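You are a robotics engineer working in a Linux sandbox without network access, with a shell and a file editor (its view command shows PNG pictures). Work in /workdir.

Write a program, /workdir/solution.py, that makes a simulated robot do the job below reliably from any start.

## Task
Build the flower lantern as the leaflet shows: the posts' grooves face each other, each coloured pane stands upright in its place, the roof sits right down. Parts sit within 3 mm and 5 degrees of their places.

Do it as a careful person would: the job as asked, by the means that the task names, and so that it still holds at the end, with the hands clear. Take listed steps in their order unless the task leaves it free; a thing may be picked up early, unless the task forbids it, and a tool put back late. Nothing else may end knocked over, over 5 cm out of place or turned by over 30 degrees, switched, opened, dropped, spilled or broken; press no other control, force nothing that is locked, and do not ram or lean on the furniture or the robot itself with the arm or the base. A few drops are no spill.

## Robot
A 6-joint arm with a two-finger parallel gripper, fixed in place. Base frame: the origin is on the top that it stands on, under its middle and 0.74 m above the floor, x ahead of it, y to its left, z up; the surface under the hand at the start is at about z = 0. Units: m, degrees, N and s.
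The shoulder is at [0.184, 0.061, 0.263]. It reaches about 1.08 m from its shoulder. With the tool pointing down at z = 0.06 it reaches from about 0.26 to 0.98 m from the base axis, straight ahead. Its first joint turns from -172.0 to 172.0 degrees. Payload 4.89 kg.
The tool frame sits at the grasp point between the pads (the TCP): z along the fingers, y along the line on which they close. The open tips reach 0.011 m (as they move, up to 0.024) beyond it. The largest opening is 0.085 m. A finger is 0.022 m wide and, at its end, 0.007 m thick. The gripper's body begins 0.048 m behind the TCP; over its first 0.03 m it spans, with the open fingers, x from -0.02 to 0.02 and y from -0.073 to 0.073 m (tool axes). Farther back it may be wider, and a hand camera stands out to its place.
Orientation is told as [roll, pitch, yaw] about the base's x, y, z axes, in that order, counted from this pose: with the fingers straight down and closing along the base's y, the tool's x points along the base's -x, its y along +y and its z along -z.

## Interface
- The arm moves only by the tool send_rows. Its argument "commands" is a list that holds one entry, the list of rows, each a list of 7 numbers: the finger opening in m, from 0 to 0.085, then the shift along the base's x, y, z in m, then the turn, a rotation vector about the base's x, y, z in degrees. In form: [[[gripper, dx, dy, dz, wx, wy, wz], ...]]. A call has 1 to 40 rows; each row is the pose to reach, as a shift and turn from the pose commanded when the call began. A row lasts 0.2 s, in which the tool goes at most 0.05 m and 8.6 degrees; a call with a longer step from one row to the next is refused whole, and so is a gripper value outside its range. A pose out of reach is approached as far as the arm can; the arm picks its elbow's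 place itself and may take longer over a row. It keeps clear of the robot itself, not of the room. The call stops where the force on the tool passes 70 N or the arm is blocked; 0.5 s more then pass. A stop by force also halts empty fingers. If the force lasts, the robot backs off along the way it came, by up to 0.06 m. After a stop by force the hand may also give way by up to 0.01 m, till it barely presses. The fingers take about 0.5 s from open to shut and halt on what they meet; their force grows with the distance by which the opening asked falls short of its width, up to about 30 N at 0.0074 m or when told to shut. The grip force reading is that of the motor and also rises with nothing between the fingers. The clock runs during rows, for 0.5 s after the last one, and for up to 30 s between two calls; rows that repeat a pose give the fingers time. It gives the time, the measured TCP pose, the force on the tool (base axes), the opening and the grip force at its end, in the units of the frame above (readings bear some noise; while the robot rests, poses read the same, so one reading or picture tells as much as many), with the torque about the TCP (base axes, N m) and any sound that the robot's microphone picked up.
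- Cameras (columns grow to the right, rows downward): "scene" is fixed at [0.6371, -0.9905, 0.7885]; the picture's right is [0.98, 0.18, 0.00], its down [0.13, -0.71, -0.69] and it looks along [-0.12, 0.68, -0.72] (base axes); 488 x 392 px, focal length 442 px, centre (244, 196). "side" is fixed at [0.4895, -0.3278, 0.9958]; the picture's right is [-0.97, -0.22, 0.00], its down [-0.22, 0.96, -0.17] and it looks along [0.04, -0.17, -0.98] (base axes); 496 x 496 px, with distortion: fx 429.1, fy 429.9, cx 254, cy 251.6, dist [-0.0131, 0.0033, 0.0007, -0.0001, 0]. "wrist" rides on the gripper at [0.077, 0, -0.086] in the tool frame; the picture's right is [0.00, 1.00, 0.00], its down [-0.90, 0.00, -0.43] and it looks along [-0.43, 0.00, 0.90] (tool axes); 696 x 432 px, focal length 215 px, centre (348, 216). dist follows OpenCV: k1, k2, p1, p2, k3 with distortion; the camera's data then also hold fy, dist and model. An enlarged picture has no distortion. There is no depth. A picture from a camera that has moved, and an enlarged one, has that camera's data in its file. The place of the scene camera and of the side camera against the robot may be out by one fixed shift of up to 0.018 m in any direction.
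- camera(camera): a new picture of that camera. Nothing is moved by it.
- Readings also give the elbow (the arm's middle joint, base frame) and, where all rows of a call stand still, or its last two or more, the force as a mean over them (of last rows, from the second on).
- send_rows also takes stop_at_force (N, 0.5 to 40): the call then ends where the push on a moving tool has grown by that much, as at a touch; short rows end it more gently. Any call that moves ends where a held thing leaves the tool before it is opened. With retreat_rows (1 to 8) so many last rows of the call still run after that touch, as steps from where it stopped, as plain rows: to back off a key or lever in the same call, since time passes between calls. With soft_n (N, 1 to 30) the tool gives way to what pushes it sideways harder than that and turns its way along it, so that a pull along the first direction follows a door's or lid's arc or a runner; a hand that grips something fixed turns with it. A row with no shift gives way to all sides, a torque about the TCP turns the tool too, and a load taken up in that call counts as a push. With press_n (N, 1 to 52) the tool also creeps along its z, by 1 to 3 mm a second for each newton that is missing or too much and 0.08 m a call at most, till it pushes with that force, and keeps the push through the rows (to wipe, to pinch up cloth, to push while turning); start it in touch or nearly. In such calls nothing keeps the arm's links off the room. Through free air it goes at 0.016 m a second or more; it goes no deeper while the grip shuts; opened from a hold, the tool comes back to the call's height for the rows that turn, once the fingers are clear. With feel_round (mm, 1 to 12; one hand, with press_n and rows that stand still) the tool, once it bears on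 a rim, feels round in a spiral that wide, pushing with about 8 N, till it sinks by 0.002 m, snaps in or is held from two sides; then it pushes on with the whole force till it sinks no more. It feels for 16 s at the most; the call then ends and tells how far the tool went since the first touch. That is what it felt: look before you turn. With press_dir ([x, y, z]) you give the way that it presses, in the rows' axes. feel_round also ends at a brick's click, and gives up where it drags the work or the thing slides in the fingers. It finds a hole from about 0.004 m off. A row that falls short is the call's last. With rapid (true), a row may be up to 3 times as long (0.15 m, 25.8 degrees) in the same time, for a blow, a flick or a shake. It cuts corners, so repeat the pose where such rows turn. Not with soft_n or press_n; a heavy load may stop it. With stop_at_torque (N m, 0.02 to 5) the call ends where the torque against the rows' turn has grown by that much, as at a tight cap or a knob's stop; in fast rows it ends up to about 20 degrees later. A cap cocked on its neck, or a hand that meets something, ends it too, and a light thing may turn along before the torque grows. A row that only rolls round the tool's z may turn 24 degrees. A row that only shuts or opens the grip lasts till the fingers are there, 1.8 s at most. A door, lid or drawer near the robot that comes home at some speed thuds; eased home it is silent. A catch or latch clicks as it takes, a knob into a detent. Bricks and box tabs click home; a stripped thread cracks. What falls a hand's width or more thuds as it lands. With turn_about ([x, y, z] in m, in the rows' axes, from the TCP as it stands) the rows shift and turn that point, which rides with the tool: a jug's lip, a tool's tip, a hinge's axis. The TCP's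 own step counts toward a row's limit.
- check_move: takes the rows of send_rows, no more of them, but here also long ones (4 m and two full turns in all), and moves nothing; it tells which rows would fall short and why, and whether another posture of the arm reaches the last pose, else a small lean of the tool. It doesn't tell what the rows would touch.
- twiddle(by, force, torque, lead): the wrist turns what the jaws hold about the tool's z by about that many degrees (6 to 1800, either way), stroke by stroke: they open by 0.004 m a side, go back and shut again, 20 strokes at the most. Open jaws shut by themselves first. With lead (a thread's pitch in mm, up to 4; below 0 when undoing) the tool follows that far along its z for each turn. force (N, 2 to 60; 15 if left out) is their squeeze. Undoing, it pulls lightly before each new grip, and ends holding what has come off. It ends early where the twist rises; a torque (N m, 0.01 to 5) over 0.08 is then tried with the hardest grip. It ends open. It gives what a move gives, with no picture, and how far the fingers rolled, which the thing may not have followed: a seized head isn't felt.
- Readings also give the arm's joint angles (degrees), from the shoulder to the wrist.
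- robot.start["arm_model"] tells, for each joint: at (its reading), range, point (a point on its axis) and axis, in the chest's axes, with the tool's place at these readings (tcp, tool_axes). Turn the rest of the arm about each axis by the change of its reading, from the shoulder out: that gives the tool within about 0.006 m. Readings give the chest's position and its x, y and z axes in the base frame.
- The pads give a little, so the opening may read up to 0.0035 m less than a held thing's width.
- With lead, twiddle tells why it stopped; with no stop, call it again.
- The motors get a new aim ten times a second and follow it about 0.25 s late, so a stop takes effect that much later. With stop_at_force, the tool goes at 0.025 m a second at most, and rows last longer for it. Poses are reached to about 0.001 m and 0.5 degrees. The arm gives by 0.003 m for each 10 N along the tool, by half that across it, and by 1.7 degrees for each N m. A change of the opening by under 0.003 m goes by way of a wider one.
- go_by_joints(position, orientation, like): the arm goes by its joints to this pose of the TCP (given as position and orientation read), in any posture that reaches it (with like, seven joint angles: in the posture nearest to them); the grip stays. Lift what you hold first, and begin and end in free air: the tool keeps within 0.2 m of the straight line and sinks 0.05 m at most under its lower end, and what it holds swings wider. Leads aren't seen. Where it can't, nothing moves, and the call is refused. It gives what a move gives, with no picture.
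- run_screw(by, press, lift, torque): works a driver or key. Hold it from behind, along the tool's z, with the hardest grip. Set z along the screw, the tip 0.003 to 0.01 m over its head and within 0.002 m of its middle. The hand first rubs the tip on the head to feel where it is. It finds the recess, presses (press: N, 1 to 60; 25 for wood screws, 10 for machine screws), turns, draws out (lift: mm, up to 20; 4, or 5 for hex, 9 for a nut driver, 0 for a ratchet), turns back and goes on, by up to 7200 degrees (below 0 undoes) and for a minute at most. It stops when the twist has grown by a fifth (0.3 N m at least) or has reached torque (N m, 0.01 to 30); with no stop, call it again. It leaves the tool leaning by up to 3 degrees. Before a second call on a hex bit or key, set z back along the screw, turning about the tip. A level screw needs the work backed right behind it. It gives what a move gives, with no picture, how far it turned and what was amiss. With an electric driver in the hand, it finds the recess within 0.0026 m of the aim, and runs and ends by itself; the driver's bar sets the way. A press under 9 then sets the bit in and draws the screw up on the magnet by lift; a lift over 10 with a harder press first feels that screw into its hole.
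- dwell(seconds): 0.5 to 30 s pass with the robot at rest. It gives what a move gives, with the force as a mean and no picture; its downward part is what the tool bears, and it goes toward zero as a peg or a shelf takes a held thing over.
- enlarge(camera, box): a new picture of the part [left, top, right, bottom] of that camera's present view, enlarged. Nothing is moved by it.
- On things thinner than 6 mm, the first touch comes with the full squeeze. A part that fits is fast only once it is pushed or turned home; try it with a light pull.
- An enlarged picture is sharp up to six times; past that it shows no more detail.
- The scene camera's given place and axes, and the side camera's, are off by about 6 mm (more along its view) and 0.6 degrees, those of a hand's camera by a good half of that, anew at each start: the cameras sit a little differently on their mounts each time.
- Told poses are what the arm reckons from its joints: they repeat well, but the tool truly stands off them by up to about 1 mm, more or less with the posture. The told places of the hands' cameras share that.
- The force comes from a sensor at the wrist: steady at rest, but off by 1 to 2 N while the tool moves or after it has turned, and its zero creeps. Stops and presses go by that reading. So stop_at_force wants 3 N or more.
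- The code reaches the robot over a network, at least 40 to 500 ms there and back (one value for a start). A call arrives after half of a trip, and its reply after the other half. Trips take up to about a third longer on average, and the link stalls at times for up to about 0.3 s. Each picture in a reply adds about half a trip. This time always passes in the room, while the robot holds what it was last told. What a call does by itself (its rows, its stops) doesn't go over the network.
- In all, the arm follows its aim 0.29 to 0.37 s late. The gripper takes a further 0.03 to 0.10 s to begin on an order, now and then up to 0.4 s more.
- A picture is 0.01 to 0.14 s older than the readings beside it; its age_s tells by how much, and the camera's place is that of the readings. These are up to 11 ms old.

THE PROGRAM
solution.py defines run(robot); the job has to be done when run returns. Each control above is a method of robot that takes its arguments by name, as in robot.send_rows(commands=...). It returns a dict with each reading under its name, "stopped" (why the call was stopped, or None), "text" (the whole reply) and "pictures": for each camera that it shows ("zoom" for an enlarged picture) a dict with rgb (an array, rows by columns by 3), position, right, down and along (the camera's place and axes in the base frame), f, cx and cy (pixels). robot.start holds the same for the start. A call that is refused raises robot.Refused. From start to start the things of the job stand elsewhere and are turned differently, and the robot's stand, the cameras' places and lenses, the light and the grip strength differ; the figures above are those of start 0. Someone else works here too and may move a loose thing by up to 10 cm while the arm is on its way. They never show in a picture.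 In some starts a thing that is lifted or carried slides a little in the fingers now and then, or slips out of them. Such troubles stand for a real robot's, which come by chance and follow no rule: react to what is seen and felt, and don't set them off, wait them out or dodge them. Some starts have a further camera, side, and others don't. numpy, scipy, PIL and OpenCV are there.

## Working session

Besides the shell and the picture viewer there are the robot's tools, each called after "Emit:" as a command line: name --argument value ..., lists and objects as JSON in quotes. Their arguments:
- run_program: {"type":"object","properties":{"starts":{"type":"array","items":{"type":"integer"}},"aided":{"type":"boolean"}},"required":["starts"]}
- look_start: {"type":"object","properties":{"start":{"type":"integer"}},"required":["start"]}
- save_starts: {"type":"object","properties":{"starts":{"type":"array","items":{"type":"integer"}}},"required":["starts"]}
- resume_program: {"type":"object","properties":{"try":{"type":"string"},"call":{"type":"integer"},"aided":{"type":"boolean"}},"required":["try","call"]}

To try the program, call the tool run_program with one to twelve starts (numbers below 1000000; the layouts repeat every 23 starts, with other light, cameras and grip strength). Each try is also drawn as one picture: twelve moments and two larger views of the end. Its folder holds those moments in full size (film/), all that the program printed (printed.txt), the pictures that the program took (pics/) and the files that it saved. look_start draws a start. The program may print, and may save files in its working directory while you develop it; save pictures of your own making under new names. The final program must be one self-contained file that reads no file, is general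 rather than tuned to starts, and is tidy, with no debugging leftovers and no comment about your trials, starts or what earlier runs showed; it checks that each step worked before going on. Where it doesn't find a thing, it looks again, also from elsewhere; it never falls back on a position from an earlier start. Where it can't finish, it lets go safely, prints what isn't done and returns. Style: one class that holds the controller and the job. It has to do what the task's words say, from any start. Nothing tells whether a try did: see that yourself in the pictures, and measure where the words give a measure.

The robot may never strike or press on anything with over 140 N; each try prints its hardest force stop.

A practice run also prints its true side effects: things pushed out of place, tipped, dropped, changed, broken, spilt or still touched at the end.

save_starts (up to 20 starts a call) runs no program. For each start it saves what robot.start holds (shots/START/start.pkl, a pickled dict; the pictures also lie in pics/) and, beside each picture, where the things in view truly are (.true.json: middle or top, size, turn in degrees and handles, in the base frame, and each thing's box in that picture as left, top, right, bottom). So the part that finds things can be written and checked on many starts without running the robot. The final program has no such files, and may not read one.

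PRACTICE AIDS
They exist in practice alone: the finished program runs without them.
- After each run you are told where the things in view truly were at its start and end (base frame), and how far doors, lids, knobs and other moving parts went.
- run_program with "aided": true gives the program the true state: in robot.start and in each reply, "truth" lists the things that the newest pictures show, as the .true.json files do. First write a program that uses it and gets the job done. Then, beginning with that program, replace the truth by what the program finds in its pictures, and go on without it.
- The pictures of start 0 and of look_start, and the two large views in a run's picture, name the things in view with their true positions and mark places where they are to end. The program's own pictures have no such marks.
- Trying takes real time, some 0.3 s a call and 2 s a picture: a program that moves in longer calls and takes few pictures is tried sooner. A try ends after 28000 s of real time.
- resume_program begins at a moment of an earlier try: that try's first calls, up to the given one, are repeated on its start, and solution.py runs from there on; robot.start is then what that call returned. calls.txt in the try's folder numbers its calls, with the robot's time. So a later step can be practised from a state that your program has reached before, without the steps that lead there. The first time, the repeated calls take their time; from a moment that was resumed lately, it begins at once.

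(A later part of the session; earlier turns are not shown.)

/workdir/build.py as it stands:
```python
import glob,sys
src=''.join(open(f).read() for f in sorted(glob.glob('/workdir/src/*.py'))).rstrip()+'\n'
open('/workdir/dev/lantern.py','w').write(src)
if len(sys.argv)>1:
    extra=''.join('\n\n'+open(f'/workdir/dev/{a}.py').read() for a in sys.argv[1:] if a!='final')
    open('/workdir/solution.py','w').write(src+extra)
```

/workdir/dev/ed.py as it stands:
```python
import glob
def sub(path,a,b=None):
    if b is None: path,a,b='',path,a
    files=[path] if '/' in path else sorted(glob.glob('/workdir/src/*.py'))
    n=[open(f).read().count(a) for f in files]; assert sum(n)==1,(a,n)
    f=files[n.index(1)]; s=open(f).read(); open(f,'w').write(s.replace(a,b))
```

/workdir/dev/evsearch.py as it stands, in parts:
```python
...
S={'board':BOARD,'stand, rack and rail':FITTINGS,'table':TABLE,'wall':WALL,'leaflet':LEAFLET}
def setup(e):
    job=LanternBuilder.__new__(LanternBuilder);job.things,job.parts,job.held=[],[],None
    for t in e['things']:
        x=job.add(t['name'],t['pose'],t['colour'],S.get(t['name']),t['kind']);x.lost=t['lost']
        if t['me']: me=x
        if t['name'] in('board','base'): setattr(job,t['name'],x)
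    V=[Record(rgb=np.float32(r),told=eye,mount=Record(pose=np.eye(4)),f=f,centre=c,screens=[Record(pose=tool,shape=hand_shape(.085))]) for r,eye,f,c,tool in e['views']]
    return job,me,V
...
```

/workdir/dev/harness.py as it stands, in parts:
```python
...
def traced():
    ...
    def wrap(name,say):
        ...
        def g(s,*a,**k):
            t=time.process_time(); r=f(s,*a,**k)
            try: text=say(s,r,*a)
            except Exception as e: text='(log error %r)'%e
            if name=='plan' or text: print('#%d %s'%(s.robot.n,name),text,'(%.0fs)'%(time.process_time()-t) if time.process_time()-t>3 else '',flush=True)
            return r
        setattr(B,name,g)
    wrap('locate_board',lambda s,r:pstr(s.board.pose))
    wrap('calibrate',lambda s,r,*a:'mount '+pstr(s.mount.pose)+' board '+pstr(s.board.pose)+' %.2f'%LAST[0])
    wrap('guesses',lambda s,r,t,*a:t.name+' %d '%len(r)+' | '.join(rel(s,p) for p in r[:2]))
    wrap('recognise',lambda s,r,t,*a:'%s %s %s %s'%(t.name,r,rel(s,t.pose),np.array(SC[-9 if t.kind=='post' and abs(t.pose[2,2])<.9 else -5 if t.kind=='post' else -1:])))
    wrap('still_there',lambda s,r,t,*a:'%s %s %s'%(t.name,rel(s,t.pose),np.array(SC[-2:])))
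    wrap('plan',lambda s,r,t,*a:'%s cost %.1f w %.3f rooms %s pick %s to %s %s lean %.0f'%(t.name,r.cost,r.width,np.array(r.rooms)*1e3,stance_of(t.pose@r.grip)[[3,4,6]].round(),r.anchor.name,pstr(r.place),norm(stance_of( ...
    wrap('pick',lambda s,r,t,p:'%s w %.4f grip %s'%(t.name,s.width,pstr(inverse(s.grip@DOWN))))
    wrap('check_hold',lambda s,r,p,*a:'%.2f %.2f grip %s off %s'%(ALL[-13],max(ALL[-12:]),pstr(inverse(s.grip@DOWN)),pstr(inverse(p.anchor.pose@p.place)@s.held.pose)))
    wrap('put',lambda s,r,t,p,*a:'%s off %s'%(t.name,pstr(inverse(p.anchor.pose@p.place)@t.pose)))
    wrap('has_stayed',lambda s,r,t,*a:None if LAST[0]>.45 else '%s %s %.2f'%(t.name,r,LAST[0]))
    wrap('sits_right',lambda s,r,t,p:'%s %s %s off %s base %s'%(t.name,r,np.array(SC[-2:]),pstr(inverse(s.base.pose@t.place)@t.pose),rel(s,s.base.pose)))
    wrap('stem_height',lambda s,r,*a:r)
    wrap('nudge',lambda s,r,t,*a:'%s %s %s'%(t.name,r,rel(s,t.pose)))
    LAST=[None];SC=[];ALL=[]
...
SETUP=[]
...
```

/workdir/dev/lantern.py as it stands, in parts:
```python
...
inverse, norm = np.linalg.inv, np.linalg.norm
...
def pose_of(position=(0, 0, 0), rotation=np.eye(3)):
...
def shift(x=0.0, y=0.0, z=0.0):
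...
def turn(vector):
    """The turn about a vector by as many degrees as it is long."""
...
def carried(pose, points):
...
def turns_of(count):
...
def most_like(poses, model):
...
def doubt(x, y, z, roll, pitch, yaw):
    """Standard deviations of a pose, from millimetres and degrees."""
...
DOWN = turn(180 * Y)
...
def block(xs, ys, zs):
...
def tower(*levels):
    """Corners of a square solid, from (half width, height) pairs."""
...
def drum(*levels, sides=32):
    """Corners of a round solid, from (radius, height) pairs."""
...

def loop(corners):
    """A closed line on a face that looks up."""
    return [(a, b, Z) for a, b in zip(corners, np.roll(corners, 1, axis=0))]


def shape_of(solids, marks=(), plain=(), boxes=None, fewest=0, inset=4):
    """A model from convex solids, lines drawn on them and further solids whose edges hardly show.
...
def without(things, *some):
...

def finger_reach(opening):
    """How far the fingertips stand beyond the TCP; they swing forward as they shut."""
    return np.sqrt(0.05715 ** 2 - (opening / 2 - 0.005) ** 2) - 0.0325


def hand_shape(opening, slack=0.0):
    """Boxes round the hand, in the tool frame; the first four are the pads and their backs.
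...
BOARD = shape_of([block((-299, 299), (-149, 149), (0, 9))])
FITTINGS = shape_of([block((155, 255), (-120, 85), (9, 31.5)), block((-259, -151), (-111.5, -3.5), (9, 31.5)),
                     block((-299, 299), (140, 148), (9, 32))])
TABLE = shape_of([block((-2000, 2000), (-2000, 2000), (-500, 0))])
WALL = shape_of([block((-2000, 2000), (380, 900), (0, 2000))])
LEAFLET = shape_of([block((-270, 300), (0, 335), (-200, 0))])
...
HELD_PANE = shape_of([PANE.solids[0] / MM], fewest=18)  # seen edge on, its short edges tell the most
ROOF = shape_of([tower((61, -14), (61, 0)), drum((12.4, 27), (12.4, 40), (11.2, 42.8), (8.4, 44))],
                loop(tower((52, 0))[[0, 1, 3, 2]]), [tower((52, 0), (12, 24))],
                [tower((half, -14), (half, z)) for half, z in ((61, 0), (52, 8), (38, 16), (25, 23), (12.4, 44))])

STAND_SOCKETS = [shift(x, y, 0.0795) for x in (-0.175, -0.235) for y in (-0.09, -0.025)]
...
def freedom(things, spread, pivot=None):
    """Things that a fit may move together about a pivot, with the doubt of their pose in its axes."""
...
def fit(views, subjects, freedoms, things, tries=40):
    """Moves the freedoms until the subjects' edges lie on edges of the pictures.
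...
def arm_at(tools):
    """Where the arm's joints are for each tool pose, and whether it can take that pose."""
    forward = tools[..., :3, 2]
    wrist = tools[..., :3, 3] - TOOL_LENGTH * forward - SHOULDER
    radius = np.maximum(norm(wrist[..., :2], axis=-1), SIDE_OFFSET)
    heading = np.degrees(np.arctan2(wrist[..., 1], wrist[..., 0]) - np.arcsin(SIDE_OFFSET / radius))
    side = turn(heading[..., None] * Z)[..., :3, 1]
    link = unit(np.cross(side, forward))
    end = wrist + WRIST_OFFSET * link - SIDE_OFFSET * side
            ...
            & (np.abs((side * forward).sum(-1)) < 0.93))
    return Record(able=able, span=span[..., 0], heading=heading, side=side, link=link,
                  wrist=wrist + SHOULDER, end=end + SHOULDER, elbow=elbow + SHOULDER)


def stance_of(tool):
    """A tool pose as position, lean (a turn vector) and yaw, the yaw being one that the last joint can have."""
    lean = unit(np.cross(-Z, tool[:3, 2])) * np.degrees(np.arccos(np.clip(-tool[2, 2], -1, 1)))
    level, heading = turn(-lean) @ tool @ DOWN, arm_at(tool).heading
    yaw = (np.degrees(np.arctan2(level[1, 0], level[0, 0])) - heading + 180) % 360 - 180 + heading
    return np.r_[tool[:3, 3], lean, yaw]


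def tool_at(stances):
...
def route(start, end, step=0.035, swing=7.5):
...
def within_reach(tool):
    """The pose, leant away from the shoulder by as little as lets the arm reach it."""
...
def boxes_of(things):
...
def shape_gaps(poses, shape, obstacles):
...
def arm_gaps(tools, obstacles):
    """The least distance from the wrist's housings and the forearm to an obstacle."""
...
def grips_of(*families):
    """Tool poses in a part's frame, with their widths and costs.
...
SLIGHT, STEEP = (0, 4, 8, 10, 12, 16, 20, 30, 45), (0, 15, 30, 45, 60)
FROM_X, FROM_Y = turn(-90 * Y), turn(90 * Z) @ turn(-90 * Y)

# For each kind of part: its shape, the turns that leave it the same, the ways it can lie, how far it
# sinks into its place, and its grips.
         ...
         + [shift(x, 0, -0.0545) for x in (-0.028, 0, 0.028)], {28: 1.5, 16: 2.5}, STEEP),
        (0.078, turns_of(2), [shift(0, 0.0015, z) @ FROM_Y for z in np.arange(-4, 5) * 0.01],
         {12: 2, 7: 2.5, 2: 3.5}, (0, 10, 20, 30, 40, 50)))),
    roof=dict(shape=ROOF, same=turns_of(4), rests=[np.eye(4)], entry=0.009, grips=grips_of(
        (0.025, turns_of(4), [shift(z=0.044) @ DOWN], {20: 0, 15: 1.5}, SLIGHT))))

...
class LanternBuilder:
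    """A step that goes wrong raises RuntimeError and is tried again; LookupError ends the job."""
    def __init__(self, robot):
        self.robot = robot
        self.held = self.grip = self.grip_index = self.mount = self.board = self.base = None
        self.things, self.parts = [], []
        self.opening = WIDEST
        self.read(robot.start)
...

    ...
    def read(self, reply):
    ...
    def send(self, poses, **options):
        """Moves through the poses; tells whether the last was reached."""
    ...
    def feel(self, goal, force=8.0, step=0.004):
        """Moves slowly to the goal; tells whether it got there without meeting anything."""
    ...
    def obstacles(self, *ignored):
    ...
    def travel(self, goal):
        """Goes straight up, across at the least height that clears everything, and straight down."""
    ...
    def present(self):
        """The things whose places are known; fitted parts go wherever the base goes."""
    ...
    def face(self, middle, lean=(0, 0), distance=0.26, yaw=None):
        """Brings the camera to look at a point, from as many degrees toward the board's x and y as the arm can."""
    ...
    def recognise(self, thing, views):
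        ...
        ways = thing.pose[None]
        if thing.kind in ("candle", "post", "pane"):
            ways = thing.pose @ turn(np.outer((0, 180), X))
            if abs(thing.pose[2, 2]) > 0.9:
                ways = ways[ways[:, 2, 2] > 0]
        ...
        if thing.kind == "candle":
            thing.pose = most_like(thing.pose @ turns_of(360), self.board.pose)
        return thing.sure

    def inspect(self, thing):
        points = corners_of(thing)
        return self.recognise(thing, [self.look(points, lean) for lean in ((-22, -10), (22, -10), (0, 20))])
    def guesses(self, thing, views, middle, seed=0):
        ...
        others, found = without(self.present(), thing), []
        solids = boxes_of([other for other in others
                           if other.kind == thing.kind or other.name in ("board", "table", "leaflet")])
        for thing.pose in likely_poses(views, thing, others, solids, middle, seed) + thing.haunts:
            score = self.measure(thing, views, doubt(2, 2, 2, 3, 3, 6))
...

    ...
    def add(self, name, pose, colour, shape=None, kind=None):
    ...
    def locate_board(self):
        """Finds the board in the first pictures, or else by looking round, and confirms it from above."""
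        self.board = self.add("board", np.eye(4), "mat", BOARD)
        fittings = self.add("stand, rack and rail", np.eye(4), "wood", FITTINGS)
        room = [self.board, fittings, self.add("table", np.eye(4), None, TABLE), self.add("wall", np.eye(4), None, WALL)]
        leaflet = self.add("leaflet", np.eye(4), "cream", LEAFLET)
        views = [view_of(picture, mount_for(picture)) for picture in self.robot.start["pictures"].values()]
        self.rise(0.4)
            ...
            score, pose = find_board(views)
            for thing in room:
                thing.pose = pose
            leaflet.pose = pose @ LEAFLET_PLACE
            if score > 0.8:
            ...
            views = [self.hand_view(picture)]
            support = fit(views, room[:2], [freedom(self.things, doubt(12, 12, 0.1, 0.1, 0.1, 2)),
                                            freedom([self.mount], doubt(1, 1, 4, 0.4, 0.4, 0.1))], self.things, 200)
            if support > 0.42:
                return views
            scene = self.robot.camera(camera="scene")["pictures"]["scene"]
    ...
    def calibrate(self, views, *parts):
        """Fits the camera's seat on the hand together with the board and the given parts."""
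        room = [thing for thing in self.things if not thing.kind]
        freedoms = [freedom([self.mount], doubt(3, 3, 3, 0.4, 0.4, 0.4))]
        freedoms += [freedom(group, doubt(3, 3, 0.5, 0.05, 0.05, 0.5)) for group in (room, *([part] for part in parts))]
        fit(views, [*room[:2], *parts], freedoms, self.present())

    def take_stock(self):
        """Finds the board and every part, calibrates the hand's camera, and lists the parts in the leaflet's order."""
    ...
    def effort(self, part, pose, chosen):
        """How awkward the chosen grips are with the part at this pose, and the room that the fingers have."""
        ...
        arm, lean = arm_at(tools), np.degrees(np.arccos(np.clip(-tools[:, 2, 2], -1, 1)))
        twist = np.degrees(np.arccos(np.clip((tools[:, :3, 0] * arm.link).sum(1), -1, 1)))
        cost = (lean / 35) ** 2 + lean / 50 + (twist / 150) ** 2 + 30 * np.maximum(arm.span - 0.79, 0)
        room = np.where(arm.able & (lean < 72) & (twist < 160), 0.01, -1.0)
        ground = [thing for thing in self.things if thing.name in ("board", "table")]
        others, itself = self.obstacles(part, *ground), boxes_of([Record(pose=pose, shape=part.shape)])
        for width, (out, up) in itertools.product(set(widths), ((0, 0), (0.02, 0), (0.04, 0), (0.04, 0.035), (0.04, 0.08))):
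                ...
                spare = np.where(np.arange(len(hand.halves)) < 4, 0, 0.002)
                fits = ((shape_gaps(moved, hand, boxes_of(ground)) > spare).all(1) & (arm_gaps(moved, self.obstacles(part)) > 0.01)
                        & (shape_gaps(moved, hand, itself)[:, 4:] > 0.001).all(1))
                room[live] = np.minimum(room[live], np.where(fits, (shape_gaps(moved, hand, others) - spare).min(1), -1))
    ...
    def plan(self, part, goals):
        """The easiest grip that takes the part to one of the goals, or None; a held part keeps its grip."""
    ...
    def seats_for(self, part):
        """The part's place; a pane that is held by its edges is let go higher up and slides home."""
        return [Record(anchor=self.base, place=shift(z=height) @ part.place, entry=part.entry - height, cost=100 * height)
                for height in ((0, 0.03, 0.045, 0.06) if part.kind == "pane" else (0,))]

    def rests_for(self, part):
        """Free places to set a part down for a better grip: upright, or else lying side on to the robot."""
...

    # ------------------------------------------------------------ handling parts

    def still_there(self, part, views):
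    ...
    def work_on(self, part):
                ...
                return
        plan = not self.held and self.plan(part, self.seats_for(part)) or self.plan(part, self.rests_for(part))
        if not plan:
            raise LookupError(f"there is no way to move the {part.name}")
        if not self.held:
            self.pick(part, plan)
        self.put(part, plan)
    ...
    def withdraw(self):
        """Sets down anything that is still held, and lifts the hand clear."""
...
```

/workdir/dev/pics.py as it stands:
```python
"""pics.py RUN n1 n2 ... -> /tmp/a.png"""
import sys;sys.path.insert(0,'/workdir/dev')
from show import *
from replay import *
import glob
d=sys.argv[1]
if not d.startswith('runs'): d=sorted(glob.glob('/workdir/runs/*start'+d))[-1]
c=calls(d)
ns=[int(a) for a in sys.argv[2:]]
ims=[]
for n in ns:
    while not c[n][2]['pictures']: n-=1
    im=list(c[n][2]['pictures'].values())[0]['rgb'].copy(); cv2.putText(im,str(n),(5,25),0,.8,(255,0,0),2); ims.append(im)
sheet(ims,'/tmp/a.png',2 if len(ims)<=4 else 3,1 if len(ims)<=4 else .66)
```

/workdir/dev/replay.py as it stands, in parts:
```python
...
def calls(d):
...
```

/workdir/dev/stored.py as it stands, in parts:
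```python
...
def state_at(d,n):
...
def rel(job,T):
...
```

```bash
cd /workdir && sed -n '238,243p' runs/016_start322/calls.txt | cut -c1-150; ./p - <<'E'
from ed import sub
sub('''    return Record(able=able, span=span[..., 0], heading=heading, side=side, link=link,
''','''    twist = np.degrees(np.arctan2((tools[..., :3, 1] * link).sum(-1), (tools[..., :3, 0] * link).sum(-1)))
    return Record(able=able, span=span[..., 0], heading=heading, twist=twist, side=side, link=link,
''')
sub('''    level, heading = turn(-lean) @ tool @ DOWN, arm_at(tool).heading
    yaw = (np.degrees(np.arctan2(level[1, 0], level[0, 0])) - heading + 180) % 360 - 180 + heading
''','''    level, arm = turn(-lean) @ tool @ DOWN, arm_at(tool)
    about = arm.heading + arm.twist
    yaw = (np.degrees(np.arctan2(level[1, 0], level[0, 0])) - about + 180) % 360 - 180 + about
''')
sub('''        twist = np.degrees(np.arccos(np.clip((tools[:, :3, 0] * arm.link).sum(1), -1, 1)))
        cost = (lean / 35) ** 2 + lean / 50 + (twist / 150) ** 2 + 30 * np.maximum(arm.span - 0.79, 0)
        room = np.where(arm.able & (lean < 72) & (twist < 160), 0.01, -1.0)
        ground = [thing for thing in self.things if thing.name in ("board", "table")]
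''','''        cost = (lean / 35) ** 2 + lean / 50 + (arm.twist / 150) ** 2 + 30 * np.maximum(arm.span - 0.79, 0)
        room = np.where(arm.able & (lean < 93) & (np.abs(arm.twist) < 160), 0.01, -1.0)
        ground = [self.board, self.table]
''')
sub('''        (0.078, turns_of(2), [shift(0, 0.0015, z) @ FROM_Y for z in np.arange(-4, 5) * 0.01],
         {12: 2, 7: 2.5, 2: 3.5}, (0, 10, 20, 30, 40, 50)))),
''','''        (0.078, turns_of(2), ACROSS_PANE, {14: 2, 9: 2.5}, (0, 10, 20, 30, 40, 50)),
        (0.078, turns_of(2), ACROSS_PANE, {5: 3, 2.2: 3.5}, (0,)))),
''')
sub('''FROM_X, FROM_Y = turn(-90 * Y), turn(90 * Z) @ turn(-90 * Y)
''','''FROM_X, FROM_Y = turn(-90 * Y), turn(90 * Z) @ turn(-90 * Y)
ACROSS_PANE = [shift(0, 0.0015, z) @ FROM_Y for z in np.arange(-4, 5) * 0.01]
''')
sub("((0, 0.03, 0.045, 0.06) if part.kind","((0, 0.03, 0.045, 0.06, 0.075, 0.09) if part.kind")
sub('''        self.board = self.add("board", np.eye(4), "mat", BOARD)
''','''        self.board, self.table = self.add("board", np.eye(4), "mat", BOARD), self.add("table", np.eye(4), None, TABLE)
''')
sub('''        fittings = self.add("stand, rack and rail", np.eye(4), "wood", FITTINGS)
        room = [self.board, fittings, self.add("table", np.eye(4), None, TABLE), self.add("wall", np.eye(4), None, WALL)]
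        leaflet = self.add("leaflet", np.eye(4), "cream", LEAFLET)
        views''','''        views''')
sub('''        self.board, self.table = self.add("board", np.eye(4), "mat", BOARD), self.add("table", np.eye(4), None, TABLE)
''','')
sub('''        self.held = self.grip = self.grip_index = self.mount = self.board = self.base = None
        self.things, self.parts = [], []
''','''        self.held = self.grip = self.grip_index = self.mount = self.base = None
        self.things, self.parts = [], []
        self.room = [self.add(name, np.eye(4), colour, shape) for name, colour, shape in (
            ("board", "mat", BOARD), ("stand, rack and rail", "wood", FITTINGS), ("leaflet", "cream", LEAFLET),
            ("table", None, TABLE), ("wall", None, WALL))]
        self.board, self.fittings, self.leaflet, self.table = self.room[:4]
''')
sub('''            for thing in room:
                thing.pose = pose
            leaflet.pose = pose''','''            for thing in self.room:
                thing.pose = pose
            self.leaflet.pose = pose''')
sub('''            support = fit(views, room[:2], [freedom(self.things, doubt(12, 12, 0.1, 0.1, 0.1, 2)),
                                            freedom([self.mount], doubt(1, 1, 4, 0.4, 0.4, 0.1))], self.things, 200)
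            if support > 0.42:
''','''            freedoms = [freedom(self.room, doubt(12, 12, 0.1, 0.1, 0.1, 2)),
                        freedom([self.mount], doubt(1, 1, 4, 0.4, 0.4, 0.1))]
            if fit(views, [self.board, self.fittings], freedoms, self.room, 200) > 0.42:
''')
sub('''        room = [thing for thing in self.things if not thing.kind]
        freedoms = [freedom([self.mount], doubt(3, 3, 3, 0.4, 0.4, 0.4))]
        freedoms += [freedom(group, doubt(3, 3, 0.5, 0.05, 0.05, 0.5)) for group in (room, *([part] for part in parts))]
        fit(views, [*room[:2], *parts], freedoms, self.present())
''','''        freedoms = [freedom([self.mount], doubt(3, 3, 3, 0.4, 0.4, 0.4))]
        for group in self.room, *([part] for part in parts):
            freedoms.append(freedom(group, doubt(3, 3, 0.5, 0.05, 0.05, 0.5)))
        fit(views, [self.board, self.fittings, *parts], freedoms, self.present())
''')
sub('''        solids = boxes_of([other for other in others
                           if other.kind == thing.kind or other.name in ("board", "table", "leaflet")])
''','''        twins = [other for other in others if other.kind == thing.kind]
        solids = boxes_of([self.board, self.table, self.leaflet, *twins])
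''')
sub('''    # ------------------------------------------------------------ handling parts
''','''    def plan_drag(self, part):
        """The pose in which the shut fingertips bear on the part, and the shortest shift after which a grip fits."""
        halves, others = part.shape.halves[0], self.obstacles(part, self.board, self.table)
        spots = np.unique(block(*[(-0.75, 0, 0.75)] * 3) * (halves - halves.min()), axis=0) @ part.pose[:3, :3].T
        stances = np.array([[*spot, *lean, yaw] for spot in spots for yaw in range(0, 360, 15)
                            for lean in block((-15, 0, 15), (-15, 0, 15), (0,))])
        top = carried(part.pose, part.shape.middles)[0] + halves.min() * Z
        tools = pose_of(top) @ tool_at(stances) @ shift(z=-finger_reach(0))
        arm, snug = arm_at(tools), min(shape_gaps(part.pose[None], part.shape, others).min(), 0) - 0.004
        for length, way in itertools.product((0.03, 0.06, 0.09, 0.12, 0.16), (self.board.pose @ turns_of(24))[:, :3, 0]):
            path = pose_of(np.linspace(0, length, 6)[:, None] * way)
            if shape_gaps(path @ part.pose, part.shape, others).min() < snug:
                continue
            if self.effort(part, path[-2] @ part.pose, np.arange(len(part.grips.costs)))[0].min() > 4:
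                continue
            room = np.min([shape_gaps(step @ tools, hand_shape(0), others).min(1) for step in path], axis=0)
            cost = (norm(stances[:, 3:6], axis=1) / 30 + (arm.twist / 160) ** 4 - 100 * np.minimum(room, 0.01)
                    + 40 * norm(np.cross(stances[:, :3], way), axis=1) - 20 * stances[:, :3] @ way)
            cost[(room < 0.003) | ~arm.able | ~arm_at(path[-1] @ tools).able | (np.abs(arm.twist) > 155)] = np.inf
            if np.isfinite(cost.min()):
                return tools[cost.argmin()], path[-1]
        raise LookupError(f"there is no way to move the {part.name}")

    # ------------------------------------------------------------ handling parts

    def drag(self, part):
        """Draws a part that no grip fits out into the open."""
        tool, move = self.plan_drag(part)
        self.opening, part.sure = 0.0, False
        self.travel(within_reach(shift(z=0.06) @ tool))
        if self.feel(shift(z=0.006) @ tool, 5):
            self.feel(shift(z=-0.006) @ tool, 3, 0.0015)
        self.send(route(self.aim, move @ self.aim, 0.006), press_n=5, press_dir=[0, 0, -1], stop_at_force=14)
        part.pose = pose_of((self.tool - tool)[:3, 3]) @ part.pose
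        self.feel(within_reach(shift(z=0.04) @ self.aim), 20)
''')
sub('''            raise LookupError(f"there is no way to move the {part.name}")
        if not self.held:
            self.pick''','''            return self.withdraw() if self.held else self.drag(part)
        if not self.held:
            self.pick''')
E
python - <<'E'
import re
for f in ('dev/stored.py','dev/evsearch.py'):
    s=open(f).read()
    s=s.replace("x=job.add(t['name'],t['pose'],t['colour'],S.get(t['name']),t['kind']);","x=job.add(t['name'],t['pose'],t['colour'],None,t['kind']) if t['kind'] else [r for r in job.room if r.name==t['name']][0];x.pose=t['pose'];")
    s=s.replace("job=LanternBuilder.__new__(LanternBuilder);job.things,job.parts,job.held=[],[],None","job=LanternBuilder(Record(start=dict(position=[.4,-.4,.4],orientation=[0,0,0],gripper_width=.085)))")
    open(f,'w').write(s)
E
python build.py; ./p - <<'E'
from stored import *
import time
c=RP.calls('runs/016_start322')
err=[]
for nm,k,r in c:
    if 'joint angles' in r:
        t=pose_of(r['position'],Rotation.from_euler('xyz',r['orientation'],degrees=True).as_matrix())@DOWN
        err.append(arm_at(t).twist+r['joint angles'][6])
print('twist+joint',np.min(err),np.max(err))
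for d,n,name in (('016_start322',240,'blue pane'),('016_start322',292,'yellow pane'),('016_start323',268,'yellow pane'),('016_start323',323,'yellow pane'),('016_start323',375,'pink pane'),('016_start323',349,'pink pane')):
    job=state_at(d,n);p=[t for t in job.things if t.name==name][0];t0=time.process_time()
    r=job.plan(p,job.seats_for(p)) or job.plan(p,job.rests_for(p))
    print(d,n,rel(job,p.pose),end=' ')
    if r: print('cost %.1f w %.3f'%(r.cost,r.width),np.array(r.rooms)*1e3,stance_of(p.pose@r.grip)[3:].round(),r.anchor.name,r.place[:3,3],stance_of(r.anchor.pose@r.place@r.grip)[3:].round(),end='')
    else:
        t,m=job.plan_drag(p);print('drag',rel(job,t@DOWN),m[:3,3]@job.board.pose[:3,:3],end='')
    print(' %.1fs'%(time.process_time()-t0))
E
```

```text
238 361.1 s enlarge
239 363.1 s send_rows
240 363.2 s enlarge
241 365.5 s send_rows
242 368.7 s send_rows
243 368.8 s enlarge
twist+joint -0.12957697546509905 0.1314822744897981
016_start322 240 [108.9 -23.9   9.8] [-90.    0.    6.9] drag [104.1  24.4  34.1] [-21.2   0.   -0. ] [-0.01  0.03 -0.  ] 1.7s
016_start322 292 [  60.3 -229.1    1. ] [90.   0.   0.3] cost 18.5 w 0.078 [10.   9.5] [  -0.   -0.    0. -135.] base [0.04 0.   0.11] [-64. -63.   0. -45.] 0.1s
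016_start323 268 [119.5 -25.8  25. ] [  95.5   14.6 -158.5] drag [133.1 -63.   54.7] [  0.1   0.  -90. ] [ 0.   -0.03  0.  ] 0.9s
016_start323 323 [105.2  33.4  10.4] [-90.   -0.1   1.4] drag [104.2  73.2  36.3] [  0.   -0.1 -15. ] [ 0.01  0.03 -0.  ] 1.1s
016_start323 375 [  60.2 -229.7    1.2] [  90.     0.1 -180. ] cost 19.9 w 0.078 [10.   9.5] [   0.   -0.    0. -135.] base [-0.   -0.04  0.13] [  64.  -64.    0. -135.] 0.1s
016_start323 349 [ 14.7 -58.9  85.9] [  37.7    0.  -166.7] cost 23.4 w 0.078 [ 1.14 10.  ] [  44.  -27.    0. -122.] board [ 0.06 -0.23  0.  ] [   0.    0.   -0. -135.] 0.2s
```

```bash
cd /workdir && ./p - <<'E'
from ed import sub
sub('''    def plan_drag(self, part):
''','''    def plan_from(self, part, pose):
        """The plan for the part if it lay at this pose: to its place, or else to a rest."""
        pose, part.pose = part.pose, pose
        plan = self.plan(part, self.seats_for(part)) or self.plan(part, self.rests_for(part))
        part.pose = pose
        return plan

    def plan_drag(self, part):
''')
sub('''            if shape_gaps(path @ part.pose, part.shape, others).min() < snug:
                continue
            if self.effort(part, path[-2] @ part.pose, np.arange(len(part.grips.costs)))[0].min() > 4:
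                continue
''','''            blocked = shape_gaps(path @ part.pose, part.shape, others).min() < snug
            if blocked or not all(self.plan_from(part, step @ part.pose) for step in path[-2:]):
                continue
''')
sub('''plan = not self.held and self.plan(part, self.seats_for(part)) or self.plan(part, self.rests_for(part))''','''plan = self.plan(part, self.rests_for(part)) if self.held else self.plan_from(part, part.pose)''')
E
cat > dev/mkresume.py <<'E'
"""mkresume.py RUN CALL [only names] -> dev/resume.py: state for resume_program"""
import sys,base64
from stored import *
d,n=sys.argv[1],int(sys.argv[2]);state_at(d,n)
blob=base64.b64encode(open('/tmp/st_%s_%d.pkl'%(d,n),'rb').read())
open('/workdir/dev/resume.py','w').write('''
import base64
def resumer(job):
    def stock():
        T,mp,mg,tool,aim,width=pickle.loads(base64.b64decode(%r));P={}
        job.robot.start['pictures']=job.robot.camera(camera='wrist')['pictures']
        for t in T:
            x=job.add(t['name'],t['pose'],t['colour'],None,t['kind']) if t['kind'] else [r for r in job.room if r.name==t['name']][0]
            x.pose,x.lost,x.fitted,x.haunts,x.place=t['pose'],t['lost'],t['fitted'],t['haunts'],t['place']
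            if t['order']: P[t['order'][0]]=x
            if t['name']=='base': job.base=x
        job.parts=[P[k] for k in sorted(P)];job.mount=Record(pose=mp,gain=mg)
        todo=[p for p in job.parts if not p.fitted];job.parts=without(job.parts,*todo[%d:])
    job.take_stock=stock
SETUP.append(resumer)
'''%(blob,int(sys.argv[3]) if len(sys.argv)>3 else 1))
E
sed -i "s/wrap('nudge',.*/wrap('drag',lambda s,r,t,*a:'%s %s'%(t.name,rel(s,t.pose)))\n    wrap('plan_drag',lambda s,r,t,*a:'%s %s'%(rel(s,r[0]@DOWN),r[1][:3,3]@s.board.pose[:3,:3]*1e3))/; s/wrap('plan',/wrap('plan_from',/; s/if name=='plan' or text/if text and not (name=='plan_from' and a[1] is not a[0].pose)/" dev/harness.py
python build.py; ./p dev/mkresume.py 016_start322 240; python build.py harness resume
```

```text
(no output)
```

Emit:
resume_program --try "016_start322" --call 240

```text
start 322: the program ran to its end; ended at 412 s after 19 calls; force stops 0; side effects: none; picture: runs/017_start322/film.png
truly, at the start (base frame, m): lantern post middle [0.371, -0.287, 0.08], turned 45.0 degrees; lantern post middle [0.413, -0.33, 0.08], turned -45.0 degrees; lantern post middle [0.416, -0.241, 0.08], turned -135.0 degrees; lantern post middle [0.459, -0.284, 0.08], turned 135.0 degrees; pink flower pane middle [0.752, -0.528, 0.067], turned -45.0 degrees; yellow flower pane middle [0.675, -0.605, 0.067], turned -45.0 degrees; green flower pane middle [0.791, -0.489, 0.067], turned -45.0 degrees; blue flower pane middle [0.713, -0.566, 0.067], turned -45.0 degrees; battery candle middle [0.517, -0.609, 0.024], turned 115.0 degrees; lantern roof middle [0.552, -0.24, 0.038], turned -45.0 degrees
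truly, at the end (base frame, m): lantern post middle [0.561, -0.489, 0.095], turned 45.0 degrees; lantern post middle [0.5, -0.429, 0.095], turned -45.0 degrees; lantern post middle [0.561, -0.367, 0.095], turned -135.0 degrees; lantern post middle [0.622, -0.429, 0.095], turned 135.0 degrees; pink flower pane middle [0.752, -0.528, 0.067], turned -45.0 degrees; yellow flower pane middle [0.675, -0.605, 0.067], turned -45.0 degrees; green flower pane middle [0.591, -0.398, 0.098], turned -45.0 degrees; blue flower pane middle [0.679, -0.462, 0.011], turned -34.0 degrees; battery candle middle [0.561, -0.428, 0.067], turned 114.0 degrees; lantern roof middle [0.552, -0.24, 0.038], turned -45.0 degrees; lantern leaflet middle [0.856, -0.251, 0.133], turned -45.0 degrees; lantern work board middle [0.6, -0.39, 0.017], turned -45.0 degrees; lantern base middle [0.561, -0.428, 0.029], turned -45.0 degrees
Not done, because there is no way to move the blue pane. Still to be fitted: blue pane.
cpu 21
```

```bash
cd /workdir && cat runs/017_start322/log.txt | cut -c1-200; python dev/pics.py runs/017_start322 3 7 15 17;  ./p - <<'E'
from replay import *
c=calls('runs/017_start322')
for n in range(8,13): print(n,c[n][0],{k:v for k,v in c[n][1].items() if k!='commands'},c[n][2].get('position'),c[n][2].get('ft_force'),c[n][2].get('stopped'))
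E
```

```text
#7 recognise blue pane True [109.1 -23.7   9.9] [-90.    0.    6.9] [0.84] 
#7 plan_drag [104.3  15.8  35.8] [-0.  0. -0.] [-7.76 28.98 -0.  ] 
   #10 stopped in row 6: the force on the tool changed by as much a [] [0.6865, -0.4527, 0.0366] 380.9
#12 drag blue pane [102.2   4.9   9.8] [-90.    0.    6.9] 
#18 recognise blue pane True [106.7   4.8   9.2] [-90.   0.  11.] [0.82] 
Not done, because there is no way to move the blue pane. Still to be fitted: blue pane.
cpu 21
8 send_rows {} [0.6861, -0.4522, 0.0957] [0.2, 0.6, 1.7] None
9 send_rows {'stop_at_force': 5} [0.6861, -0.4525, 0.042] [0.6, -0.5, -0.9] None
10 send_rows {'stop_at_force': 3} [0.6865, -0.4527, 0.0366] [0.0, -0.2, 0.8] stopped in row 6: the force on the tool changed by as much as was asked; the commanded pose now lies on the row's line, as far along as the tool got
11 send_rows {'press_n': 5, 'press_dir': [0, 0, -1], 'stop_at_force': 14} [0.7014, -0.4273, 0.0367] [-0.7, -2.0, 4.1] None
12 send_rows {'stop_at_force': 20} [0.7011, -0.4265, 0.0743] [0.3, 0.6, -0.3] None
```

View /tmp/a.png

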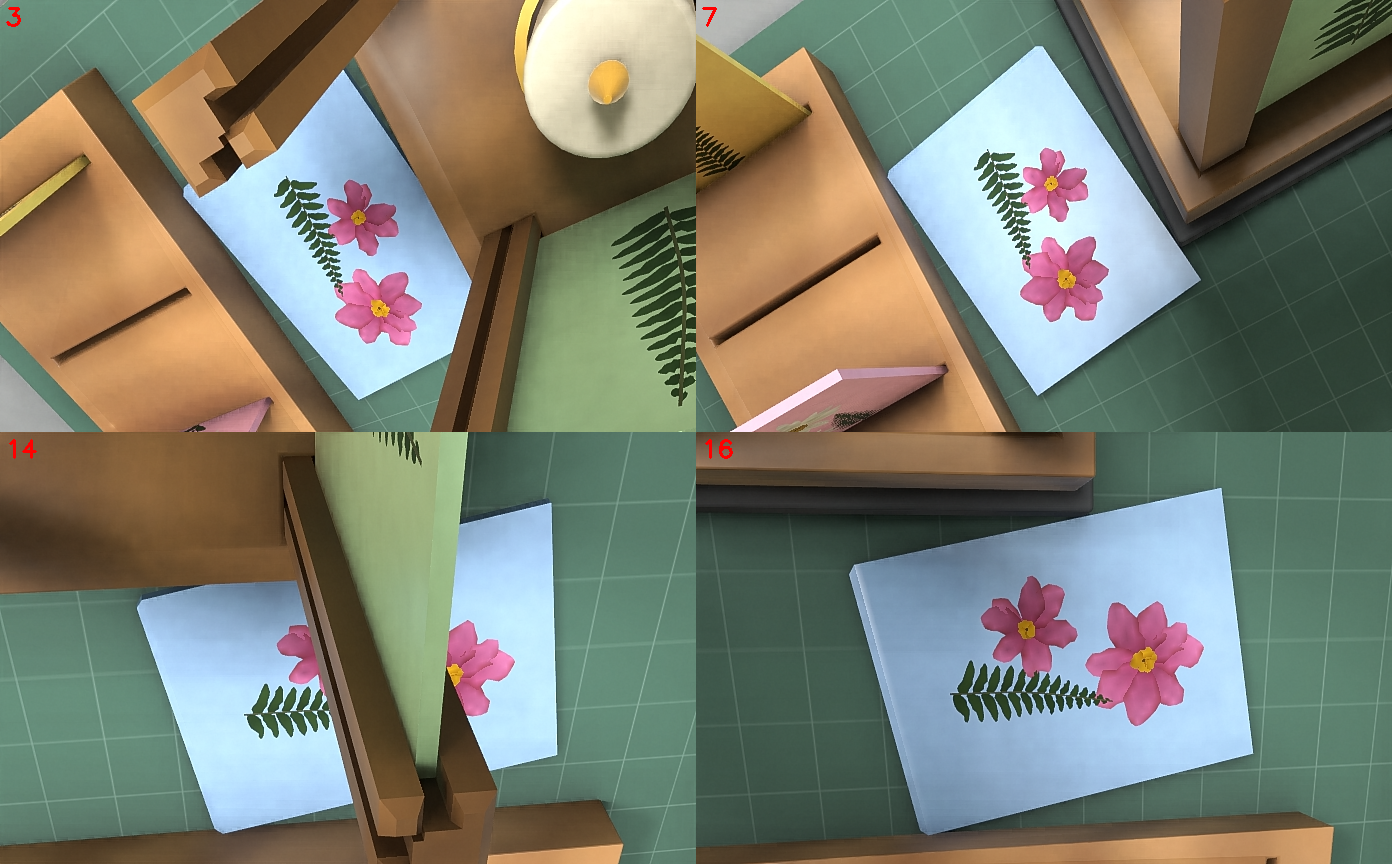

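```bash
cd /workdir && ./p - <<'E'
from ed import sub
sub('''            thing.pose = most_like(thing.pose @ turns_of(360), self.board.pose)
''','''            thing.pose = most_like(thing.pose @ turns_of(360), self.board.pose)
        if thing.kind == "pane":
            sunk = -shape_gaps(thing.pose[None], thing.shape, boxes_of([self.board, self.table])).min()
            thing.pose = shift(z=sunk * (abs(sunk) < 0.0018)) @ thing.pose
''')
sub("{5: 3, 2.2: 3.5}","{6: 3, 3.4: 3.5}")
sub('''                fits = ((shape_gaps(moved, hand, boxes_of(ground)) > spare).all(1) & (arm_gaps(moved, self.obstacles(part)) > 0.01)
''','''                fits = ((shape_gaps(moved, hand, boxes_of(ground)) > 2 * spare - 0.001).all(1)
                        & (arm_gaps(moved, self.obstacles(part)) > 0.01)
''')
E
python build.py harness resume
```

```text
(no output)
```

Emit:
resume_program --try "016_start322" --call 240

```text
start 322: the program ran to its end; ended at 461 s after 61 calls; force stops 0; side effects: none; picture: runs/018_start322/film.png
truly, at the start (base frame, m): lantern post middle [0.371, -0.287, 0.08], turned 45.0 degrees; lantern post middle [0.413, -0.33, 0.08], turned -45.0 degrees; lantern post middle [0.416, -0.241, 0.08], turned -135.0 degrees; lantern post middle [0.459, -0.284, 0.08], turned 135.0 degrees; pink flower pane middle [0.752, -0.528, 0.067], turned -45.0 degrees; yellow flower pane middle [0.675, -0.605, 0.067], turned -45.0 degrees; green flower pane middle [0.791, -0.489, 0.067], turned -45.0 degrees; blue flower pane middle [0.713, -0.566, 0.067], turned -45.0 degrees; battery candle middle [0.517, -0.609, 0.024], turned 115.0 degrees; lantern roof middle [0.552, -0.24, 0.038], turned -45.0 degrees
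truly, at the end (base frame, m): lantern post middle [0.561, -0.489, 0.095], turned 45.0 degrees; lantern post middle [0.501, -0.428, 0.095], turned -45.0 degrees; lantern post middle [0.561, -0.368, 0.095], turned -135.0 degrees; lantern post middle [0.622, -0.429, 0.095], turned 135.0 degrees; pink flower pane middle [0.752, -0.528, 0.067], turned -45.0 degrees; yellow flower pane middle [0.675, -0.605, 0.067], turned -45.0 degrees; green flower pane middle [0.592, -0.398, 0.098], turned -45.0 degrees; blue flower pane middle [0.531, -0.398, 0.098], turned -135.0 degrees; battery candle middle [0.561, -0.428, 0.067], turned 114.0 degrees; lantern roof middle [0.552, -0.24, 0.038], turned -45.0 degrees; lantern base middle [0.561, -0.428, 0.029], turned -45.0 degrees; lantern work board middle [0.6, -0.39, 0.017], turned -45.0 degrees; lantern leaflet middle [0.856, -0.251, 0.133], turned -45.0 degrees
The lantern is built.
cpu 7
```

```bash
cd /workdir && cat runs/018_start322/log.txt | cut -c1-200 | head -60
```

```text
#7 recognise blue pane True [109.  -24.   10.5] [-90.   0.   7.] [0.81] 
#7 plan_drag [104.2  24.3  34.8] [-21.2   0.   -0. ] [-7.76 28.98 -0.  ] 
   #10 stopped in row 6: the force on the tool changed by as much a [] [0.6924, -0.4463, 0.036] 380.2
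#12 drag blue pane [102.5   4.3  10.4] [-90.   0.   7.] 
#18 recognise blue pane True [106.4   4.7  10.5] [-90.    0.   11.1] [0.77] 
#18 plan_drag [98.8 43.7 36.5] [-0.  0. 15.] [-7.76 28.98 -0.  ] 
   #21 stopped in row 6: the force on the tool changed by as much a [] [0.7012, -0.429, 0.0365] 401.3
#23 drag blue pane [99.2 32.7  9.6] [-90.    0.   11.1] 
#29 recognise blue pane True [99.9 33.9 10.5] [-90.    0.   12.6] [0.81] 
#29 plan_from blue pane cost 19.0 w 0.078 rooms [ 7.4 10. ] pick [ 0.  0. 58.] to base [-43.    0.  114.5] [  0.   0. -90.] lean 90 
#31 still_there blue pane [99.7 33.9  9.5] [-90.    0.   12.6] [0.92 0.92] 
#33 still_there blue pane [99.8 33.9  9.4] [-90.    0.   12.6] [0.92 0.93] 
#37 pick blue pane w 0.0781 grip [-40.    0.  -11.5] [-90.   0. -90.] 
#42 check_hold 0.53 0.91 grip [-39.9  -0.9 -13.7] [-89.9   0.  -89.3] off [ 0.9  0.8 95.9] [-0.1 -1.1  0. ] 
#47 check_hold 0.69 0.89 grip [-40.1  -0.9 -13.9] [-89.8   0.  -89.4] off [-1.4  1.  69.3] [-0.3 -0.4 -0.2] 
#54 check_hold 0.76 0.79 grip [-40.1  -0.6 -13.7] [-89.7   0.  -89.6] off [-0.8  1.1 -3.7] [-0.1 -0.2 -0.3] 
#56 put blue pane off [-0.8  1.1 -3.7] [-0.1 -0.2 -0.3] 
#60 sits_right blue pane True [0.81 0.12] off [-0.  -0.3  0.2] [  -0.    -0.  -179.8] base [ -0.5 -55.1  43. ] [-0.   0.  -0.1] 
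The lantern is built.
cpu 7
```

```bash
cd /workdir && ./p - <<'E'
from ed import sub
sub('''def loop(corners):
    """A closed line on a face that looks up."""
    return [(a, b, Z) for''','''def loop(corners, normal=Z):
    """A closed line on a face."""
    return [(a, b, normal) for''')
sub('''ROOF = shape_of([tower((61, -14), (61, 0)), drum((12.4, 27), (12.4, 40), (11.2, 42.8), (8.4, 44))],
                loop(tower((52, 0))[[0, 1, 3, 2]]), [tower((52, 0), (12, 24))],
                [tower((half, -14), (half, z)) for half, z in ((61, 0), (52, 8), (38, 16), (25, 23), (12.4, 44))])
''','''ROOF = roof_shape()
''')
sub('''def finger_reach(''','''def roof_shape():
    """A plate with a low pyramid and a knob on top, and four sockets underneath."""
    marks = loop(tower((52, 0))[[0, 1, 3, 2]])
    for middle in tower((43, -14)):
        marks += loop(middle + tower((10, 0))[[0, 1, 3, 2]], -Z)
    steps = [tower((half, -14), (half, z)) for half, z in ((61, 0), (52, 8), (38, 16), (25, 23), (12.4, 44))]
    knob = drum((12.4, 27), (12.4, 40), (11.2, 42.8), (8.4, 44))
    return shape_of([steps[0], knob], marks, [tower((52, 0), (12, 24))], steps)


def finger_reach(''')
sub('''rests=[np.eye(4)], entry=0.009, grips=grips_of(
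        (0.025, turns_of(4), [shift(z=0.044) @ DOWN], {20: 0, 15: 1.5}, SLIGHT))))''','''rests=turn(np.outer((0, 20, 139), X)), entry=0.009, grips=grips_of(
        (0.025, turns_of(4), [shift(z=0.044) @ DOWN], {20: 0, 15: 1.5}, SLIGHT),
        (0.014, turns_of(4), [shift(0.061, 0, -0.007) @ FROM_X @ turn(90 * Z)], {9: 4}, (0,)))))''')
sub('''        if thing.kind in ("candle", "post", "pane"):
            ways = thing.pose @ turn(np.outer((0, 180), X))
''','''        if thing is not self.base:
            middle = pose_of(thing.shape.middles[0])
            ways = thing.pose @ middle @ turn(np.outer((0, 180), X)) @ inverse(middle)
''')
E
python build.py; ./p dev/mkresume.py 014_start326 484; python build.py harness resume; ./p dev/evsearch.py dev/s1.pkl
```

```text
('013_start314#213', 'blue pane', [[8, 8], [8, 47]])
('014_start322#167', 'post', [[66, 60], [34, 74]])
('014_start322#211', 'post', [[], []])
('014_start323#535', 'post', [[], []])
('014_start326#492', 'roof', [[14, 0], [14, 14]])
('014_start326#551', 'roof', [[14, 14], [14, 0]])
('014_start326#580', 'roof', [[14, 0], [14, 14]])
34 0.8382352941176471 2.0881739881617647
```

Emit:
resume_program --try "014_start326" --call 484

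```text
start 326: the program ran to its end; ended at 1289 s after 285 calls; force stops 0; side effects: none; picture: runs/019_start326/film.png
truly, at the start (base frame, m): lantern post middle [0.335, -0.322, 0.08], turned 45.0 degrees; lantern post middle [0.378, -0.365, 0.08], turned -45.0 degrees; lantern post middle [0.381, -0.276, 0.08], turned -135.0 degrees; lantern post middle [0.424, -0.319, 0.08], turned 135.0 degrees; pink flower pane middle [0.717, -0.563, 0.067], turned -45.0 degrees; yellow flower pane middle [0.639, -0.641, 0.067], turned -45.0 degrees; green flower pane middle [0.756, -0.524, 0.067], turned -45.0 degrees; blue flower pane middle [0.678, -0.602, 0.067], turned -45.0 degrees; battery candle middle [0.414, -0.626, 0.024], turned -138.0 degrees; lantern roof middle [0.517, -0.275, 0.038], turned -45.0 degrees; lantern leaflet middle [0.754, -0.214, 0.133], turned -46.0 degrees; lantern work board middle [0.565, -0.425, 0.017], turned -45.0 degrees; lantern base middle [0.526, -0.464, 0.029], turned -45.0 degrees
truly, at the end (base frame, m): lantern post middle [0.526, -0.525, 0.095], turned 45.0 degrees; lantern post middle [0.465, -0.464, 0.095], turned -45.0 degrees; lantern post middle [0.526, -0.403, 0.095], turned -135.0 degrees; lantern post middle [0.587, -0.464, 0.095], turned 135.0 degrees; pink flower pane middle [0.495, -0.495, 0.098], turned -45.0 degrees; yellow flower pane middle [0.556, -0.495, 0.098], turned -135.0 degrees; green flower pane middle [0.557, -0.434, 0.098], turned -45.0 degrees; blue flower pane middle [0.495, -0.434, 0.098], turned -135.0 degrees; battery candle middle [0.526, -0.464, 0.067], turned -136.0 degrees; lantern roof middle [0.492, -0.257, 0.039], turned 69.0 degrees; lantern leaflet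 middle [0.754, -0.214, 0.133], turned -46.0 degrees; lantern base middle [0.526, -0.464, 0.029], turned -45.0 degrees
Not done, because the roof could not be fitted. Still to be fitted: roof.
cpu 78
```

```bash
cd /workdir && cat runs/019_start326/log.txt | cut -c1-200 | head -50
```

```text
#9 guesses roof 2 [-177.6   71.4   50.4] [152.1 -11.9  30.5] | [-182.9   75.7   62.3] [  27.9   12.  -149.6] (4s)
#15 recognise roof True [-177.8   71.3   51.1] [151.6 -12.3  30.6] [0.41] 
#15 plan_drag [-180.7   73.6   88.6] [-0.  -0.1 -0.1] [-30.   0.  -0.] 
   #18 stopped in row 3: the force on the tool changed by as much a [] [0.4895, -0.2463, 0.0967] 795.8
#20 drag roof [-207.9   71.6   49.9] [151.6 -12.3  30.6] 
#26 recognise roof False [-204.1   67.2   50.2] [157.5 -18.2  30.4] [0.09] 
#34 guesses roof 5 [-177.8   71.2   50.8] [151.9 -12.1  30.6] | [-177.8   71.2   50.9] [151.9 -12.1  30.6] (5s)
#40 recognise roof True [-177.9   71.6   51. ] [151.4 -12.3  30.7] [0.41] 
#40 plan_drag [-214.8   53.6   79.8] [-0.  -0.1 -0.1] [-28.98  -7.76  -0.  ] 
   #42 stopped in row 14: the force on the tool changed by as much  [] [0.4508, -0.2358, 0.0868] 839.7
#44 drag roof [-207.2   64.    48. ] [151.4 -12.3  30.7] 
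#50 recognise roof False [-203.3   61.7   49.4] [157.2 -13.9  30.9] [0.09] 
#58 guesses roof 3 [-177.7   71.3   50.5] [151.9 -12.   30.7] | [-183.2   75.4   62.7] [  27.9   12.1 -149.2] (5s)
#64 recognise roof True [-177.7   71.4   51. ] [151.5 -12.2  30.8] [0.4] 
#64 plan_drag [-214.5   53.3   79.9] [-0.  -0.1 -0.1] [-28.98  -7.76  -0.  ] 
   #66 stopped in row 14: the force on the tool changed by as much  [] [0.4508, -0.2363, 0.0865] 883.5
#68 drag roof [-207.1   63.6   48.1] [151.5 -12.2  30.8] 
#74 recognise roof False [-203.6   64.    43.4] [150.3 -11.6  31.4] [0.14] 
#82 guesses roof 3 [-177.5   71.5   50.5] [152.  -12.1  30.8] | [-177.5   71.5   50.5] [152.  -12.1  30.8] (5s)
#88 recognise roof True [-177.7   71.7   51. ] [151.5 -12.4  31. ] [0.39] 
#88 plan_drag [-214.5   53.5   79.8] [-0.  -0.1 -0.1] [-28.98  -7.76  -0.  ] 
   #90 stopped in row 14: the force on the tool changed by as much  [] [0.4516, -0.2368, 0.087] 927.0
#92 drag roof [-206.2   64.2   48. ] [151.5 -12.4  31. ] 
#98 recognise roof False [-203.8   64.4   41.7] [151.2 -11.9  31.2] [0.14] 
#106 guesses roof 4 [-177.5   71.6   50.2] [-166.3  -27.2  -65.3] | [-177.5   71.6   50.2] [166.3  27.2 114.7] (5s)
#112 recognise roof True [-177.5   71.7   51. ] [-165.9  -27.7  -65.5] [0.41] 
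#112 plan_drag [-180.4   73.8   88.4] [-0.  -0.1 -0.1] [-60.   0.  -0.] 
   #114 stopped in row 13: the force on the tool changed by as much  [] [0.4895, -0.2457, 0.0963] 970.4
#116 drag roof [-237.7   71.3   39.8] [-165.9  -27.7  -65.5] 
#122 recognise roof False [-240.1   69.5   40.7] [-164.1  -25.9  -67.7] [0.03] 
#130 guesses roof 3 [-177.6   71.6   50.4] [152.  -12.5  30.5] | [-177.6   71.7   50.4] [-152.    12.5 -149.5] (5s)
#136 recognise roof True [-177.5   71.9   51.1] [151.7 -12.3  30.6] [0.42] 
#136 plan_drag [-214.4   53.9   79.9] [-0.  -0.1 -0.1] [-28.98  -7.76  -0.  ] 
   #138 stopped in row 11: the force on the tool changed by as much  [] [0.451, -0.2363, 0.0867] 1015.1
#140 drag roof [-206.5   63.7   49. ] [151.7 -12.3  30.6] 
#146 recognise roof False [-203.5   64.5   42. ] [151.1 -12.1  31. ] [0.13] 
#154 guesses roof 3 [-177.2   71.7   50.7] [-166.1  -27.3  -65.7] | [-177.2   71.6   50.6] [152.  -12.3  30.8] (5s)
#160 recognise roof True [-177.3   72.    51.1] [-166.   -27.7  -65.7] [0.41] 
#160 plan_drag [-214.1   53.8   79.8] [-0.  -0.1 -0.1] [-28.98  -7.76  -0.  ] 
   #162 stopped in row 14: the force on the tool changed by as much  [] [0.4517, -0.2367, 0.0882] 1058.3
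#164 drag roof [-205.8   64.5   49.3] [-166.   -27.7  -65.7] 
#170 recognise roof False [-202.1   65.2   46.2] [-169.7  -30.3  -63.6] [0.1] 
#178 guesses roof 3 [-177.2   71.8   50.5] [152.1 -12.4  30.9] | [-177.2   71.8   50.6] [152.1 -12.4  30.9] (5s)
#184 recognise roof True [-177.2   72.    50.9] [151.7 -12.3  31. ] [0.4] 
#184 plan_drag [-180.1   74.2   88.4] [-0.  -0.1 -0.1] [-60.   0.  -0.] 
   #186 stopped in row 13: the force on the tool changed by as much  [] [0.4903, -0.2465, 0.0965] 1102.2
#188 drag roof [-236.6   72.2   38.9] [151.7 -12.3  31. ] 
#194 recognise roof False [-236.8   70.2   35.9] [148.9 -12.2  26.8] [0.05] 
#202 guesses roof 4 [-177.3   71.9   50.3] [152.1 -12.6  30.8] | [-177.3   71.9   50.3] [165.8  27.2 114.2] (5s)
#208 recognise roof True [-177.2   72.    51. ] [151.7 -12.4  31. ] [0.4] 
```

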